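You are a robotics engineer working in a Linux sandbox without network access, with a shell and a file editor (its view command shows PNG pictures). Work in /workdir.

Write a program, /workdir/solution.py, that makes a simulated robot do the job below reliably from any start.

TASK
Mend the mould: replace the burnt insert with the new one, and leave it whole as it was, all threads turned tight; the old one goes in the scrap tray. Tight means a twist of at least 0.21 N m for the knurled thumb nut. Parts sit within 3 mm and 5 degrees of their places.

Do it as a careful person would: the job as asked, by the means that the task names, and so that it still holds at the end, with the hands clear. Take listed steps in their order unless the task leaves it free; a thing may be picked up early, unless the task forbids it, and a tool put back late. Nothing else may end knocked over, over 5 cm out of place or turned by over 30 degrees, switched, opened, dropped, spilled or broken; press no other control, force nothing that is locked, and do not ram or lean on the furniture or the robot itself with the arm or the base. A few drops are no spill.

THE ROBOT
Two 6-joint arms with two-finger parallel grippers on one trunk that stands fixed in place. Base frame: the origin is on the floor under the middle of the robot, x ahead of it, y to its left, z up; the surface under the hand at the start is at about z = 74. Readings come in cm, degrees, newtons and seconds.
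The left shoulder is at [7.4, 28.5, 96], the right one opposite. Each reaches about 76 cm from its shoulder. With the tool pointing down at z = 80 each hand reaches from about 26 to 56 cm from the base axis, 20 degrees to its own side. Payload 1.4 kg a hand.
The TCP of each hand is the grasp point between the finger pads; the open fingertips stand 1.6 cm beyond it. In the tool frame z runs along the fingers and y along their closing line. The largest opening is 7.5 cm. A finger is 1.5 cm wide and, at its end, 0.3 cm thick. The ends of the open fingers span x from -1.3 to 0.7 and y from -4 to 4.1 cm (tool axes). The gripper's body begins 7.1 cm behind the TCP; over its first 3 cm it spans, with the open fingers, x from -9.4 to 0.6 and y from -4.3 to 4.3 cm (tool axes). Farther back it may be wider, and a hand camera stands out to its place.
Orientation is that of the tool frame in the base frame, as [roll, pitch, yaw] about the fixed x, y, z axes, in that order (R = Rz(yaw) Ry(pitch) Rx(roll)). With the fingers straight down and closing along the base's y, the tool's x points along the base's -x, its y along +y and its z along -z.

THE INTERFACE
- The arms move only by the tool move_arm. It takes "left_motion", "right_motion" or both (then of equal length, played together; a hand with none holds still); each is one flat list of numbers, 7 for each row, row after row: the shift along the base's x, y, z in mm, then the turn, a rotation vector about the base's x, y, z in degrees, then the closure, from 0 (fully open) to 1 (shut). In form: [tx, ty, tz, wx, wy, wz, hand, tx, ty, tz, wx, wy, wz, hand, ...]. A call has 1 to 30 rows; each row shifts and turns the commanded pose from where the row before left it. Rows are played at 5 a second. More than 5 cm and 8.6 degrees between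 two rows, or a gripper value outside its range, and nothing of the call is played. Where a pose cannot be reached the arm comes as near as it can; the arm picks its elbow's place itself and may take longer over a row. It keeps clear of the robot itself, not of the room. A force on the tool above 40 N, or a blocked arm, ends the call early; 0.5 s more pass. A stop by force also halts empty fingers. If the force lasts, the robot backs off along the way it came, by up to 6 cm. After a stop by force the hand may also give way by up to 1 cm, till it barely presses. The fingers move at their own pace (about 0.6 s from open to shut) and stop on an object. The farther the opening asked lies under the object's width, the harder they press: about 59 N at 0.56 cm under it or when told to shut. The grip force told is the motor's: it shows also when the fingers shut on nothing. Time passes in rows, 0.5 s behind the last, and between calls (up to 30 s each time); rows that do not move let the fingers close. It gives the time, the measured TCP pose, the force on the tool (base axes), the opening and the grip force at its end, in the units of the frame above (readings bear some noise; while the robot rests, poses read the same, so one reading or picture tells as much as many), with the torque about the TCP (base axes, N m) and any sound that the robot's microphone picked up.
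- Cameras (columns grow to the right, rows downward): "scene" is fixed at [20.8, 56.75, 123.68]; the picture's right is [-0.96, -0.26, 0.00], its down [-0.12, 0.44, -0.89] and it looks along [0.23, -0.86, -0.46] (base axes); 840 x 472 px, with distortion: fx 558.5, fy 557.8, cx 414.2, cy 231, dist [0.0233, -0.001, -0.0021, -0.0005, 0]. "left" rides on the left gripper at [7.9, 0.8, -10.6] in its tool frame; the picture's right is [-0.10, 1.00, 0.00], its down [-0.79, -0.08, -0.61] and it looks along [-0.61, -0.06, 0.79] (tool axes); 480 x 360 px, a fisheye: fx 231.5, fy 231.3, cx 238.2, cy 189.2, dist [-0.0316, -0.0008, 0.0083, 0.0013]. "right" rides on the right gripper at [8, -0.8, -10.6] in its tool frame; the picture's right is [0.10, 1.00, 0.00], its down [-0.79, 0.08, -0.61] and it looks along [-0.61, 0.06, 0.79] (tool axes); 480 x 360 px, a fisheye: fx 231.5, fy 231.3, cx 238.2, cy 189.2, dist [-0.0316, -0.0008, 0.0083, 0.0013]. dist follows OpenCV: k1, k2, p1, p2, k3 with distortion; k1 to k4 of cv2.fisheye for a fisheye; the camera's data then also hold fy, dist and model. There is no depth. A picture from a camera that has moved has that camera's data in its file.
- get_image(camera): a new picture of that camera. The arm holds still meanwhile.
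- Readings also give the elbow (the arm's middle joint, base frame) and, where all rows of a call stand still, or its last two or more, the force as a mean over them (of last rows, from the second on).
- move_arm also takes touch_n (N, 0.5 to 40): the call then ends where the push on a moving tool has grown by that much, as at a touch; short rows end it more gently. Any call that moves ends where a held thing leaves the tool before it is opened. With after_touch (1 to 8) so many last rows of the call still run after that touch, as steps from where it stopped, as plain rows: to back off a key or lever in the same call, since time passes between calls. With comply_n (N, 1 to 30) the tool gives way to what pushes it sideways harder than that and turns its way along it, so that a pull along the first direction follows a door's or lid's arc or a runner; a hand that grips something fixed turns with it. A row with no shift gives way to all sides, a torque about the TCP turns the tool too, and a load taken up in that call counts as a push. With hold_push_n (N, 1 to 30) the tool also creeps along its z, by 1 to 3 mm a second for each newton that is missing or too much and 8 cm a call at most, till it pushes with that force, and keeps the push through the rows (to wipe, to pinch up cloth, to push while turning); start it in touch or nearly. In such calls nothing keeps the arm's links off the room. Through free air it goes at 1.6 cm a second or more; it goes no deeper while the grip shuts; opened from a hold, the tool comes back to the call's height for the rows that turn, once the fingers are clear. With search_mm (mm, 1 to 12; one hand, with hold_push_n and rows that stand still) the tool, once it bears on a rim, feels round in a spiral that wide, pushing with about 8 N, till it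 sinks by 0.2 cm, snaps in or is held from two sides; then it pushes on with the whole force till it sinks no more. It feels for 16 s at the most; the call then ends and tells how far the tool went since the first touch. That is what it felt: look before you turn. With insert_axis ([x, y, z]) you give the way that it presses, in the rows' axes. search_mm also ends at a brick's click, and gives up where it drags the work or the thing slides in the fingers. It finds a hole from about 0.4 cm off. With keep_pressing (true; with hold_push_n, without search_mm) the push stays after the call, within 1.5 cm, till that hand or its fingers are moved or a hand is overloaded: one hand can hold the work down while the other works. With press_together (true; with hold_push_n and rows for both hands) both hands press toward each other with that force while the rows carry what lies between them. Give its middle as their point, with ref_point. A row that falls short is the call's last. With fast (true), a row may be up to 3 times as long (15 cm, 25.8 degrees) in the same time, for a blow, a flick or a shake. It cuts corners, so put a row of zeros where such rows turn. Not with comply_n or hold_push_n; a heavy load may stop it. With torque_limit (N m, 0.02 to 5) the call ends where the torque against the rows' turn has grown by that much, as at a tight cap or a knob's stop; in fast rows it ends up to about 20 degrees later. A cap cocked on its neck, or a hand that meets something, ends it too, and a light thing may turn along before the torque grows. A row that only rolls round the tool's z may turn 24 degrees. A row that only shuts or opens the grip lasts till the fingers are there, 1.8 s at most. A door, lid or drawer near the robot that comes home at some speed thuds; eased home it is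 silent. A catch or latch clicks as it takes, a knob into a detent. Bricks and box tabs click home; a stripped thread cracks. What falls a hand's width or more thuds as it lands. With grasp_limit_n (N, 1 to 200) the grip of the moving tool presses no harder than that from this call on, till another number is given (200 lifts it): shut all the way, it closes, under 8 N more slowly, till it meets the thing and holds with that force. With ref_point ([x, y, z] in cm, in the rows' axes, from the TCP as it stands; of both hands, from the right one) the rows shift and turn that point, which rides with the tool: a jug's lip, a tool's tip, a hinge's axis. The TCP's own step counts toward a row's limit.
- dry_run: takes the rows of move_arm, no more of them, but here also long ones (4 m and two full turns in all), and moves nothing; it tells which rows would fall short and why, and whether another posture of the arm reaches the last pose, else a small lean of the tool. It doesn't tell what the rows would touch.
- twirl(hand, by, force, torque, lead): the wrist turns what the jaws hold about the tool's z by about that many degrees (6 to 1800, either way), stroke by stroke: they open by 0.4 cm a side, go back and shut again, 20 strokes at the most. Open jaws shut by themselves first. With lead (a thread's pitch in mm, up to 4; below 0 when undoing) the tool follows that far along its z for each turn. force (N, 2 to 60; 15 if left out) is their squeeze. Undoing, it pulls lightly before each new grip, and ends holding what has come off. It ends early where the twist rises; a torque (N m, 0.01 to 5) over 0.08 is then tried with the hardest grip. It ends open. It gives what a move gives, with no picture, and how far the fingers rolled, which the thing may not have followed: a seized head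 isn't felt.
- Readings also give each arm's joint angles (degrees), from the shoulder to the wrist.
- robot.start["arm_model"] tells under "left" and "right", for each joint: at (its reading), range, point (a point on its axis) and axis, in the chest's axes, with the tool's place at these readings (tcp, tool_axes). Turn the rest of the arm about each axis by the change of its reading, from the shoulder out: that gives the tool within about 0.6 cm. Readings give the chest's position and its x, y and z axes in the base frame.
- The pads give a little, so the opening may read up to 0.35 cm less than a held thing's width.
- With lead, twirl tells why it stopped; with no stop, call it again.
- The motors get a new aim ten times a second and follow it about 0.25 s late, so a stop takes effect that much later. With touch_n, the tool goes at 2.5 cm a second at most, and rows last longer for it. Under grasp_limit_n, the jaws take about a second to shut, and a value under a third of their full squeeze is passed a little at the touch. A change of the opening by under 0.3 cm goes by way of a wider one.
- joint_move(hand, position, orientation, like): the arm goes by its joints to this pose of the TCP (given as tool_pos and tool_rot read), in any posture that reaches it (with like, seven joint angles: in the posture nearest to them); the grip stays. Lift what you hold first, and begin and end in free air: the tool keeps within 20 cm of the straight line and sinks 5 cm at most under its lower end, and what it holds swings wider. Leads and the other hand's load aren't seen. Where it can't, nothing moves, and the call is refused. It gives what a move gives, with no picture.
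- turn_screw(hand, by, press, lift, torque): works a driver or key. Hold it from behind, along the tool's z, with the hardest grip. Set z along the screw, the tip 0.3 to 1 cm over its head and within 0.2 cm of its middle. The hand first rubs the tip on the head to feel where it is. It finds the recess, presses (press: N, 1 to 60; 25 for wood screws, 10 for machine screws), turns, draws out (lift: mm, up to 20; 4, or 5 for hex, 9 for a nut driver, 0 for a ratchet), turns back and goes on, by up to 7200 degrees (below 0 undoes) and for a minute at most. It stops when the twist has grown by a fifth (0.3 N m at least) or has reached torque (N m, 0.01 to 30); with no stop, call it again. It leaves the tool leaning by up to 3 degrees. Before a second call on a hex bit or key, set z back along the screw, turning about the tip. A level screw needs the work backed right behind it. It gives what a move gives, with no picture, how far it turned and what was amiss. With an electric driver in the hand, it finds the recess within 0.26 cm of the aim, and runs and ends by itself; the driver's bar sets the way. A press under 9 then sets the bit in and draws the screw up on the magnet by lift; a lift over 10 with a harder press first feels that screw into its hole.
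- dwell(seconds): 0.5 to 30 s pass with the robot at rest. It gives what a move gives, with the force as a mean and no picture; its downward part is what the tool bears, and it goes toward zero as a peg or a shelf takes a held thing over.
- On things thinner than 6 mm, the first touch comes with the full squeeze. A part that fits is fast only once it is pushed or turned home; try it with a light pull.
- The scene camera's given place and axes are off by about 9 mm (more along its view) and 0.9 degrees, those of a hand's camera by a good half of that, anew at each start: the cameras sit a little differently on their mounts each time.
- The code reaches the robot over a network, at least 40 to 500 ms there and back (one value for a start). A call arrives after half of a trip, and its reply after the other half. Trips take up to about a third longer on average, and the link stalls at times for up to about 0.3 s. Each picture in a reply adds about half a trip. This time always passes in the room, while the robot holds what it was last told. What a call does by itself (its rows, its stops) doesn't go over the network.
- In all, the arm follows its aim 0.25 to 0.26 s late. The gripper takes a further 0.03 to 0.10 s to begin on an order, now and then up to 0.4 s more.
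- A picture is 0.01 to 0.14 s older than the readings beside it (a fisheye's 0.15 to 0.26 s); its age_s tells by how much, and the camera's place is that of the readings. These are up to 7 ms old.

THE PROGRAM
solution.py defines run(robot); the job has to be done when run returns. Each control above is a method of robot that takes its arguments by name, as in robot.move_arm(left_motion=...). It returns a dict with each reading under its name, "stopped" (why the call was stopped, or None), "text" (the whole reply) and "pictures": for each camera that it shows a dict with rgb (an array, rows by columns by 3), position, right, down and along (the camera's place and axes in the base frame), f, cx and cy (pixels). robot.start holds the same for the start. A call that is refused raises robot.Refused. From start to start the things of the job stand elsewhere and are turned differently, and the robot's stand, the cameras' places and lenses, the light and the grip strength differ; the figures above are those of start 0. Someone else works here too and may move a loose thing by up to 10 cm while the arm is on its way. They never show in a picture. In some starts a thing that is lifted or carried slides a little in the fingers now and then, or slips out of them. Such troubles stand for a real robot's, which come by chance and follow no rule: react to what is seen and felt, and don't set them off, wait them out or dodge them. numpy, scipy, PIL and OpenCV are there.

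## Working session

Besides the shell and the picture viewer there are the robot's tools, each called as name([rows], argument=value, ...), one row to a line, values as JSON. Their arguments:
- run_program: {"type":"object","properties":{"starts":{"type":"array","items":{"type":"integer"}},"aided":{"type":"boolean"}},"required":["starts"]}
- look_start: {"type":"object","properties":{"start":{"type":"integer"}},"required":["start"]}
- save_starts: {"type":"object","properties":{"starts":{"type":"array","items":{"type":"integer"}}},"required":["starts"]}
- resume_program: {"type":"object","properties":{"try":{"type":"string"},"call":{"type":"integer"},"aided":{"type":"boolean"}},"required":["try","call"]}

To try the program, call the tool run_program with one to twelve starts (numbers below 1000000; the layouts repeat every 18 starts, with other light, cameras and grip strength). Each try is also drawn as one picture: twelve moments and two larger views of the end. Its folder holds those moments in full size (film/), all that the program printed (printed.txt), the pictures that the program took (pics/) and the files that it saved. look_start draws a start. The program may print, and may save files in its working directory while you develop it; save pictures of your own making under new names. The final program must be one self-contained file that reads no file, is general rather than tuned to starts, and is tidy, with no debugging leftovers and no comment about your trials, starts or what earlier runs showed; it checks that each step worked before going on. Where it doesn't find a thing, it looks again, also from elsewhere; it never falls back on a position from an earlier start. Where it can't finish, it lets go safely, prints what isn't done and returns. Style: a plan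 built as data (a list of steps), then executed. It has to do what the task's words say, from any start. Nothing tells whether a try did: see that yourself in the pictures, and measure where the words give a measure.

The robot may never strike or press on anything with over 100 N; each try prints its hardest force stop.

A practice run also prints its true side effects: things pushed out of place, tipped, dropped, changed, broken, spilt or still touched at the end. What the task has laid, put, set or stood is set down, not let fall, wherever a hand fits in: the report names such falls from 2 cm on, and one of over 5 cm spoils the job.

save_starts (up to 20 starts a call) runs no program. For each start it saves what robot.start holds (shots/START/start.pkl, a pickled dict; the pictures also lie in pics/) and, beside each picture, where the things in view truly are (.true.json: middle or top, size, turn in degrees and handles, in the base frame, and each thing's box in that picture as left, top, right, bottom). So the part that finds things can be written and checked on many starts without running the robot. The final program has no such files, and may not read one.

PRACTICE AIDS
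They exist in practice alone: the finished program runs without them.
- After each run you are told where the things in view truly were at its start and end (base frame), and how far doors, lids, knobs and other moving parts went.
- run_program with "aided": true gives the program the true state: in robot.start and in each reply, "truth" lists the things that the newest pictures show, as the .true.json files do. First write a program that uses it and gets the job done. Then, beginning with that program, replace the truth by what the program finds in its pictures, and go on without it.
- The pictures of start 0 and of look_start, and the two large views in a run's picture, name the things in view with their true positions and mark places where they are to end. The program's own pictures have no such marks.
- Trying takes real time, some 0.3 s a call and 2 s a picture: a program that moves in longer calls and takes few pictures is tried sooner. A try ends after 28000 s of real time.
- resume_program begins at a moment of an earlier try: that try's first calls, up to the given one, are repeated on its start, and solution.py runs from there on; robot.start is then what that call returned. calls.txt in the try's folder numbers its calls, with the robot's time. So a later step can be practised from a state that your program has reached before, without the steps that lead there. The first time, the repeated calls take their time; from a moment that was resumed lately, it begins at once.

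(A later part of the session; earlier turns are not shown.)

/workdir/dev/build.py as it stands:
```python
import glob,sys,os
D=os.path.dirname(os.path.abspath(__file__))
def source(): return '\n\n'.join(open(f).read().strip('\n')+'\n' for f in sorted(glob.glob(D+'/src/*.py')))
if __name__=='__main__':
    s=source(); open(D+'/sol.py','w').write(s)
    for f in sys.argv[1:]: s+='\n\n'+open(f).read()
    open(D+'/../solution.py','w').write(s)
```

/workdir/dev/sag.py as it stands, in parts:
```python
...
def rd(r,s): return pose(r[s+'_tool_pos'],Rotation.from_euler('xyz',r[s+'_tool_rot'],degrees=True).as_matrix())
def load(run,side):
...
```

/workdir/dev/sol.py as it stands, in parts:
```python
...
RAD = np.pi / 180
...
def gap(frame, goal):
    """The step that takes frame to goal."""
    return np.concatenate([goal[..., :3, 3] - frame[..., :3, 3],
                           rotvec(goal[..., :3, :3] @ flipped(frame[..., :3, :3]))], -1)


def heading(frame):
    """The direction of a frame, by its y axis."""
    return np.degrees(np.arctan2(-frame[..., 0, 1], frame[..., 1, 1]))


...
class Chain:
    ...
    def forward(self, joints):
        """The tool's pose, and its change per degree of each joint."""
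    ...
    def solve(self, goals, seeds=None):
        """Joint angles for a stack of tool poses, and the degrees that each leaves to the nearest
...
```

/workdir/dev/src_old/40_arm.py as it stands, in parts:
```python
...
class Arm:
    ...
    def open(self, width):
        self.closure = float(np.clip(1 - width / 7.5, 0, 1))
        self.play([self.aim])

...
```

```bash
cd /workdir/dev; cat > /tmp/k.py <<'EOF'
import sys; sys.path.insert(0,'/workdir/dev')
from sag import *
for run in ('010_start0','010_start3','010_start7','010_start15'):
  for side in ('right','left'):
    ch,out,start=load(run,side)
    if len(out)<60: continue
    D=[];T=[]
    for o in out:
        if o['seg']>0: break
        J=ch.forward(o['q'])[1]; dq=np.linalg.solve(J,gap(o['read'],o['aim']))
        Jm=J.copy(); Jm[:3]*=.01/RAD
        D.append(dq*RAD); T.append(-Jm.T@o['F'])
    D,T=np.array(D),np.array(T)
    print(run,side,len(D),'K',(D*T).sum(0)/(D*D).sum(0),'Kinv',(T*T).sum(0)/(D*T).sum(0),'sd dq',D.std(0)/RAD)
    L=[o for o in out if o['dith'] and o['gf']>20 and o['seg']==0 and len(o['rows'])==11]
    for lo,hi,n in((1,1.4,'bar'),(2.6,2.9,'nut'),(3.05,3.3,'ins')):
        F=[o['F'] for o in L if lo<o['w']<hi]
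        if F: print('   ',n,len(F),np.mean(F,0),np.std(F,0)[:3])
EOF
python3 /tmp/k.py
```

```text
010_start0 right 373 K [-8.81 50.85 15.93  9.43  3.43  2.67] Kinv [-1129.03    95.01   474.02   253.64   131.34   187.35] sd dq [0.13 0.53 0.41 0.48 0.23 0.19]
    bar 11 [-0.38 -0.18 -3.68  0.01 -0.   -0.  ] [0.89 0.41 0.68]
    nut 34 [ 0.16  0.06 -0.61 -0.   -0.   -0.01] [1.31 0.94 0.61]
    ins 5 [ 0.64 -0.1  -3.84  0.02  0.02 -0.  ] [0.75 0.32 0.27]
010_start3 right 234 K [ 2.68 52.4  25.02 -3.22  2.65 12.67] Kinv [6597.77  103.41  298.58 -867.23  124.57   43.33] sd dq [0.12 0.59 0.49 0.56 0.33 0.29]
    bar 5 [ 0.8   0.4  -3.32 -0.01  0.    0.02] [1.45 0.38 0.88]
    nut 6 [ 0.75 -0.02 -0.85  0.02  0.01  0.01] [1.89 0.76 0.35]
    ins 5 [ 0.04  0.02 -3.08  0.02  0.02 -0.  ] [0.68 0.33 0.87]
010_start7 right 83 K [38.17 53.3  36.01  2.37  7.74  6.99] Kinv [289.97 118.01 234.81 530.07  89.71  40.74] sd dq [0.15 0.46 0.36 0.58 0.25 0.25]
010_start7 left 80 K [ 2.92 36.89 27.32 10.26 -6.36  4.17] Kinv [2448.86  140.77  255.52  213.43  -77.17   85.32] sd dq [0.16 0.54 0.44 0.54 0.2  0.24]
010_start15 right 272 K [ 8.8  65.31 58.09  8.06  6.19 -0.09] Kinv [ 1291.63    80.44   119.17    72.12    79.27 -2555.43] sd dq [0.12 0.59 0.46 0.72 0.24 0.18]
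    bar 8 [-0.19  0.11 -3.73 -0.   -0.    0.01] [0.64 0.53 0.58]
    ins 58 [-0.03  0.07 -3.69  0.    0.03 -0.  ] [0.68 0.46 0.6 ]
010_start15 left 83 K [10.56 61.08 17.55  4.61  1.01  1.07] Kinv [864.38 170.13 373.82 775.05 571.06 259.17] sd dq [0.14 0.37 0.45 0.45 0.21 0.27]
```

```bash
cd /workdir/dev; cat > /tmp/k.py <<'EOF'
import sys; sys.path.insert(0,'/workdir/dev')
from sag import *
A=[];B=[];N=[]
for run in ('010_start0','010_start3','010_start7','010_start15'):
  for side in ('right','left'):
    ch,out,start=load(run,side)
    L=[o for o in out if o['dith'] and o['gf']>20 and o['seg']==0 and len(o['rows'])==11]
    for lo,hi,n,wt,d in((1,1.4,'bar',3.7,2.5),(2.6,2.9,'nut',.73,1.0),(3.05,3.3,'ins',4.0,2.1)):
        M=[];P=[]
        for o in L:
            if lo<o['w']<hi:
                T,J=ch.forward(o['q']); Jm=J.copy(); Jm[:3]*=.01/RAD
                r=T[:3,:3]@np.array([-.15,0,.85+(1.2 if n=='ins' else 0)])-(0,0,1.4*(n=='bar')); f=np.array([0,0,-wt]); W=np.r_[f,np.cross(r/100,f)]
                tau=Jm.T@W; dq=np.linalg.solve(J,gap(o['aim'],o['read']))
                A.append(tau);B.append(dq*RAD);N.append(n)
                M.append(gap(o['aim'],o['read'])); P.append(J@(tau/np.array([80,80,80,10,10,10])/RAD))
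        if M: print(run,side,n,len(M),'meas',np.mean(M,0),'pred',np.mean(P,0))
A,B,N=np.array(A),np.array(B),np.array(N)
for n in ('bar','nut','ins'): print(n,(A[N==n]**2).sum(0)/(A[N==n]*B[N==n]).sum(0))
EOF
python3 /tmp/k.py
```

```text
010_start0 right bar 11 meas [-0.57 -0.02 -1.19 -0.13  1.82 -0.03] pred [-0.55 -0.12 -1.06 -0.34  1.66  0.02]
010_start0 right nut 34 meas [-0.05 -0.02 -0.22 -0.14  0.34 -0.01] pred [-0.11 -0.06 -0.26 -0.18  0.35 -0.  ]
010_start0 right ins 5 meas [-0.37 -0.11 -0.88 -0.41  1.14  0.02] pred [-0.46 -0.23 -0.96 -0.67  1.27 -0.  ]
010_start3 right bar 5 meas [-0.41  0.02 -1.17 -0.11  1.54  0.06] pred [-0.47 -0.13 -1.26 -0.45  1.64  0.04]
010_start3 right nut 6 meas [-0.15  0.01 -0.26 -0.13  0.44  0.06] pred [-0.12 -0.12 -0.32 -0.39  0.38 -0.03]
010_start3 right ins 5 meas [-0.44 -0.06 -1.03 -0.31  1.44  0.08] pred [-0.38 -0.14 -1.17 -0.46  1.25 -0.03]
010_start15 right bar 8 meas [-0.47 -0.06 -1.14 -0.24  1.6   0.08] pred [-0.65 -0.2  -1.18 -0.57  1.97 -0.  ]
010_start15 right ins 58 meas [-0.89 -0.41 -1.21 -1.15  2.32  0.07] pred [-1.07 -0.54 -1.23 -1.35  2.67  0.06]
bar [   nan  74.3   94.68 -54.05   6.14 -33.18]
nut [   nan  49.81 -44.93   2.86 147.17   8.5 ]
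ins [   nan  74.01 102.83  13.93  19.6   53.67]/tmp/k.py:19: RuntimeWarning: invalid value encountered in divide
  for n in ('bar','nut','ins'): print(n,(A[N==n]**2).sum(0)/(A[N==n]*B[N==n]).sum(0))
```

```bash
cd /workdir/dev; cat > /tmp/tw.py <<'EOF'
import sys; sys.path.insert(0,'/workdir/dev')
from sag import *
start,log=pickle.load(open('../runs/010_start3/log.pkl','rb'))
for n in list(range(345,420)):
    c,k,r=log[n]
    nut=[t for t in r.get('truth',[]) if t['name'].startswith('knurl') and t['centre'][1]>-10]
    if c=='move_arm' and 'right_motion' in k:
        rows=np.array(k['right_motion']).reshape(-1,7)
        print(n+1,f"turn {rows[:,5].sum():.0f} yaw {heading(rd(r,'right')):.0f} w {r['right_width']} gf {r['right_grip_force']} Tz {r['right_wrist_torque'][2]}",r['right_contact_force'],k.get('torque_limit'),bool(r['stopped']),[(t['centre'][2],t['yaw']) for t in nut])
EOF
python3 /tmp/tw.py
```

```text
346 turn 52 yaw 93 w 3.95 gf 0.2 Tz 0.01 [1.2, 0.3, -0.8] None False [(80.9, -64.0)]
348 turn 0 yaw 93 w 2.78 gf 59.4 Tz 0.05 [-1.7, 0.0, -0.5] None False [(80.9, -64.0)]
349 turn -125 yaw -32 w 2.77 gf 59.2 Tz 0.02 [-4.1, -4.2, 0.1] 0.2 False [(80.8, 170.0)]
350 turn 125 yaw 93 w 3.85 gf 0.0 Tz 0.0 [-1.8, -0.6, -0.7] None False [(80.8, 169.0)]
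352 turn 0 yaw 93 w 2.72 gf 59.5 Tz -0.03 [-1.4, -0.5, 1.2] None False [(80.8, 169.0)]
353 turn -125 yaw -32 w 2.72 gf 59.5 Tz 0.01 [1.4, 0.3, -0.1] 0.2 False [(80.8, 44.0)]
354 turn 125 yaw 94 w 3.92 gf 0.1 Tz 0.01 [5.1, 1.7, 0.2] None False [(80.8, 45.0)]
355 turn 0 yaw 93 w 2.74 gf 58.9 Tz 0.05 [-5.9, -0.7, -0.1] None False [(80.8, 45.0)]
356 turn -125 yaw -32 w 2.73 gf 59.4 Tz 0.08 [-3.8, -3.8, 0.9] 0.2 False [(80.7, -80.0)]
357 turn 125 yaw 93 w 3.93 gf 0.0 Tz -0.04 [-3.4, -0.9, 0.2] None False [(80.7, -82.0)]
358 turn 0 yaw 94 w 2.8 gf 59.5 Tz -0.01 [-0.5, -0.1, 1.0] None False [(80.7, -82.0)]
359 turn -125 yaw -32 w 2.8 gf 60.2 Tz 0.02 [-5.0, -3.6, 0.2] 0.2 False [(80.7, 153.0)]
360 turn 125 yaw 93 w 3.88 gf 0.2 Tz 0.0 [0.9, 0.8, -0.5] None False [(80.7, 153.0)]
362 turn 0 yaw 93 w 2.82 gf 49.7 Tz -0.02 [0.0, 0.2, 0.1] None False [(80.7, 153.0)]
363 turn -125 yaw 3 w 2.82 gf 48.8 Tz -0.05 [1.6, 1.5, 1.1] 0.2 True [(80.7, 62.0)]
364 turn -34 yaw -31 w 2.82 gf 48.7 Tz 0.05 [-1.1, -0.7, 0.9] 0.4 False [(80.7, 28.0)]
365 turn 125 yaw 94 w 3.88 gf 0.1 Tz 0.01 [-3.9, -0.9, -0.6] None False [(80.7, 27.0)]
367 turn 0 yaw 94 w 2.79 gf 59.9 Tz 0.0 [-4.7, -1.4, 0.3] None False [(80.7, 27.0)]
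368 turn -125 yaw -30 w 2.76 gf 59.2 Tz 0.05 [-3.4, -3.8, 0.4] 0.2 False [(80.6, -98.0)]
369 turn 125 yaw 94 w 3.89 gf 0.1 Tz 0.01 [0.0, 0.0, -0.8] None False [(80.6, -97.0)]
370 turn 0 yaw 94 w 2.76 gf 59.1 Tz -0.02 [-5.9, -1.2, -0.6] None False [(80.6, -97.0)]
371 turn -125 yaw -31 w 2.73 gf 58.7 Tz 0.06 [-2.5, -2.3, 0.4] 0.2 False [(80.6, 138.0)]
372 turn 125 yaw 94 w 3.95 gf 0.1 Tz -0.01 [-3.0, -1.8, 0.8] None False [(80.6, 138.0)]
374 turn 0 yaw 93 w 2.75 gf 59.1 Tz 0.03 [1.6, 0.9, 0.8] None False [(80.6, 138.0)]
375 turn -125 yaw -31 w 2.75 gf 59.0 Tz 0.06 [-3.7, -2.7, -0.5] 0.2 False [(80.5, 14.0)]
376 turn 125 yaw 94 w 3.96 gf 0.2 Tz 0.01 [-0.3, 0.4, 0.4] None False [(80.5, 14.0)]
377 turn 0 yaw 94 w 2.75 gf 59.0 Tz -0.01 [0.2, 0.9, 0.5] None False [(80.5, 14.0)]
378 turn -125 yaw -30 w 2.77 gf 58.1 Tz 0.06 [-2.8, -3.4, 0.0] 0.2 False [(80.5, -109.0)]
379 turn 125 yaw 94 w 3.84 gf 0.1 Tz -0.02 [-0.7, 0.5, 0.6] None False [(80.5, -109.0)]
380 turn 0 yaw 93 w 2.78 gf 58.7 Tz 0.01 [2.1, 0.7, -0.2] None False [(80.5, -109.0)]
381 turn -125 yaw -30 w 2.75 gf 58.5 Tz 0.09 [-2.4, -2.3, -0.2] 0.2 False [(80.4, 128.0)]
382 turn 125 yaw 94 w 3.87 gf 0.0 Tz -0.02 [0.3, 0.3, -0.7] None False [(80.4, 126.0)]
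384 turn 0 yaw 94 w 2.79 gf 49.9 Tz -0.04 [-0.5, 0.8, 0.1] None False [(80.4, 126.0)]
385 turn -125 yaw -31 w 2.79 gf 49.4 Tz 0.03 [1.3, 1.7, 0.2] 0.2 False [(80.4, 2.0)]
386 turn 125 yaw 94 w 3.91 gf 0.1 Tz 0.0 [-0.9, -0.2, -1.2] None False [(80.4, 2.0)]
387 turn 0 yaw 93 w 2.83 gf 48.3 Tz -0.02 [-0.1, 0.7, -0.6] None False [(80.4, 2.0)]
388 turn -125 yaw -31 w 2.8 gf 48.6 Tz 0.06 [-1.7, -2.6, -0.7] 0.2 False [(80.4, -123.0)]
389 turn 125 yaw 94 w 3.89 gf 0.1 Tz 0.0 [4.1, 2.0, 0.2] None False [(80.4, -123.0)]
390 turn 0 yaw 93 w 2.78 gf 58.9 Tz 0.04 [5.4, 1.5, 0.0] None False [(80.4, -124.0)]
391 turn -125 yaw -30 w 2.76 gf 58.2 Tz 0.05 [-1.2, -1.6, 0.3] 0.2 False [(80.3, 111.0)]
392 turn 125 yaw 94 w 3.88 gf 0.0 Tz -0.01 [-1.0, 0.1, 0.1] None False [(80.3, 111.0)]
394 turn 0 yaw 93 w 2.7 gf 58.9 Tz -0.04 [-0.3, 0.3, 0.3] None False [(80.3, 110.0)]
395 turn -125 yaw 6 w 2.7 gf 59.1 Tz -0.01 [0.7, 0.8, -0.2] 0.2 True [(80.3, 22.0)]
396 turn -38 yaw -30 w 2.7 gf 59.2 Tz 0.21 [-2.7, -3.4, -2.1] 0.4 False [(80.3, -14.0)]
397 turn 125 yaw 94 w 3.96 gf 0.2 Tz 0.0 [-3.4, -1.1, -0.3] None False [(80.3, -14.0)]
399 turn 0 yaw 94 w 2.76 gf 59.2 Tz -0.03 [-0.6, -0.4, 0.2] None False [(80.3, -14.0)]
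400 turn -125 yaw -30 w 2.76 gf 59.3 Tz 0.18 [-4.2, -3.5, -0.5] 0.2 False [(80.2, -136.0)]
401 turn 125 yaw 94 w 3.97 gf 0.0 Tz -0.03 [-0.1, -0.3, 0.1] None False [(80.2, -136.0)]
402 turn 0 yaw 94 w 3.26 gf 60.2 Tz -0.08 [0.1, -0.6, 0.4] None False [(80.2, -136.0)]
403 turn 0 yaw 94 w 4.24 gf 0.0 Tz 0.0 [2.0, 0.8, -0.6] None False [(80.2, -136.0)]
404 turn 0 yaw 94 w 4.24 gf 0.1 Tz -0.01 [0.9, 0.3, 0.1] None False [(80.2, -136.0)]
405 turn -125 yaw -31 w 4.24 gf 0.1 Tz 0.02 [-0.2, -0.7, -0.6] None False [(80.2, -136.0)]
407 turn 60 yaw 29 w 4.24 gf 0.1 Tz -0.02 [1.1, 0.5, -0.2] None False [(80.2, -136.0)]
409 turn 60 yaw 89 w 4.24 gf 0.1 Tz 0.03 [-4.7, -1.8, -0.4] None False [(80.2, -136.0)]
411 turn 0 yaw 88 w 4.24 gf 0.1 Tz -0.01 [-0.9, -0.3, 0.3] None False [(80.2, -136.0)]
412 turn -0 yaw 89 w 4.24 gf 0.0 Tz -0.01 [-0.3, -0.4, 0.4] None False [(80.2, -136.0)]
414 turn -0 yaw 89 w 4.24 gf 0.1 Tz 0.0 [1.9, 0.0, -0.1] None False [(80.2, -136.0)]
415 turn -0 yaw 88 w 4.24 gf 0.0 Tz -0.01 [0.0, -0.3, 0.2] None False [(80.2, -136.0)]
416 turn 0 yaw 88 w 4.24 gf 0.1 Tz 0.0 [-0.7, -0.3, 0.1] None False [(80.2, -136.0)]
418 turn -0 yaw 88 w 4.24 gf 0.1 Tz 0.01 [4.7, 2.1, 0.3] None False [(80.2, -136.0)]
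419 turn -0 yaw 88 w 4.24 gf 0.0 Tz -0.02 [-2.0, -1.1, -0.1] None False [(80.2, -136.0)]
420 turn -0 yaw 88 w 4.24 gf 0.0 Tz 0.01 [-1.3, -0.4, 0.2] None False [(80.2, -136.0)]
```

```bash
cd /workdir/dev; sed -i 's/range(345,420)/range(420,500)/' /tmp/tw.py; python3 /tmp/tw.py | grep -v "gf 0\.[0-9] " | head -30
```

```text
423 turn 0 yaw 88 w 2.75 gf 58.9 Tz 0.05 [2.4, 1.2, 0.7] None False [(80.2, -136.0)]
424 turn -120 yaw -31 w 2.75 gf 59.3 Tz -0.05 [2.0, -0.3, 1.1] 0.2 False [(80.2, 104.0)]
441 turn 0 yaw 88 w 3.26 gf 59.9 Tz -0.03 [0.2, 0.0, 0.5] None False [(80.2, 104.0)]
456 turn 0 yaw 88 w 2.74 gf 59.6 Tz 0.06 [2.1, 0.9, 0.6] None False [(80.2, 104.0)]
457 turn -120 yaw -31 w 2.74 gf 59.5 Tz 0.09 [-3.0, -2.5, 0.1] 0.2 False [(80.1, -15.0)]
477 turn 0 yaw 89 w 2.77 gf 59.1 Tz -0.01 [-2.4, 0.6, -0.9] None False [(80.1, -15.0)]
478 turn -120 yaw 61 w 2.77 gf 59.2 Tz -0.03 [-1.8, -1.1, -0.3] 0.2 True [(80.1, -42.0)]
479 turn -40 yaw 26 w 2.79 gf 60.0 Tz 0.48 [-1.9, -2.3, -0.2] 0.4 False [(80.1, -64.0)]
498 turn 0 yaw 88 w 2.79 gf 48.2 Tz 0.0 [3.1, 1.1, 0.8] None False [(80.1, -64.0)]
499 turn -120 yaw 85 w 2.79 gf 48.2 Tz -0.15 [-1.4, -0.8, 0.2] 0.2 True [(80.1, -64.0)]
500 turn -40 yaw 85 w 2.79 gf 47.7 Tz -0.05 [-1.2, -1.3, -0.9] 0.4 True [(80.1, -64.0)]
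```

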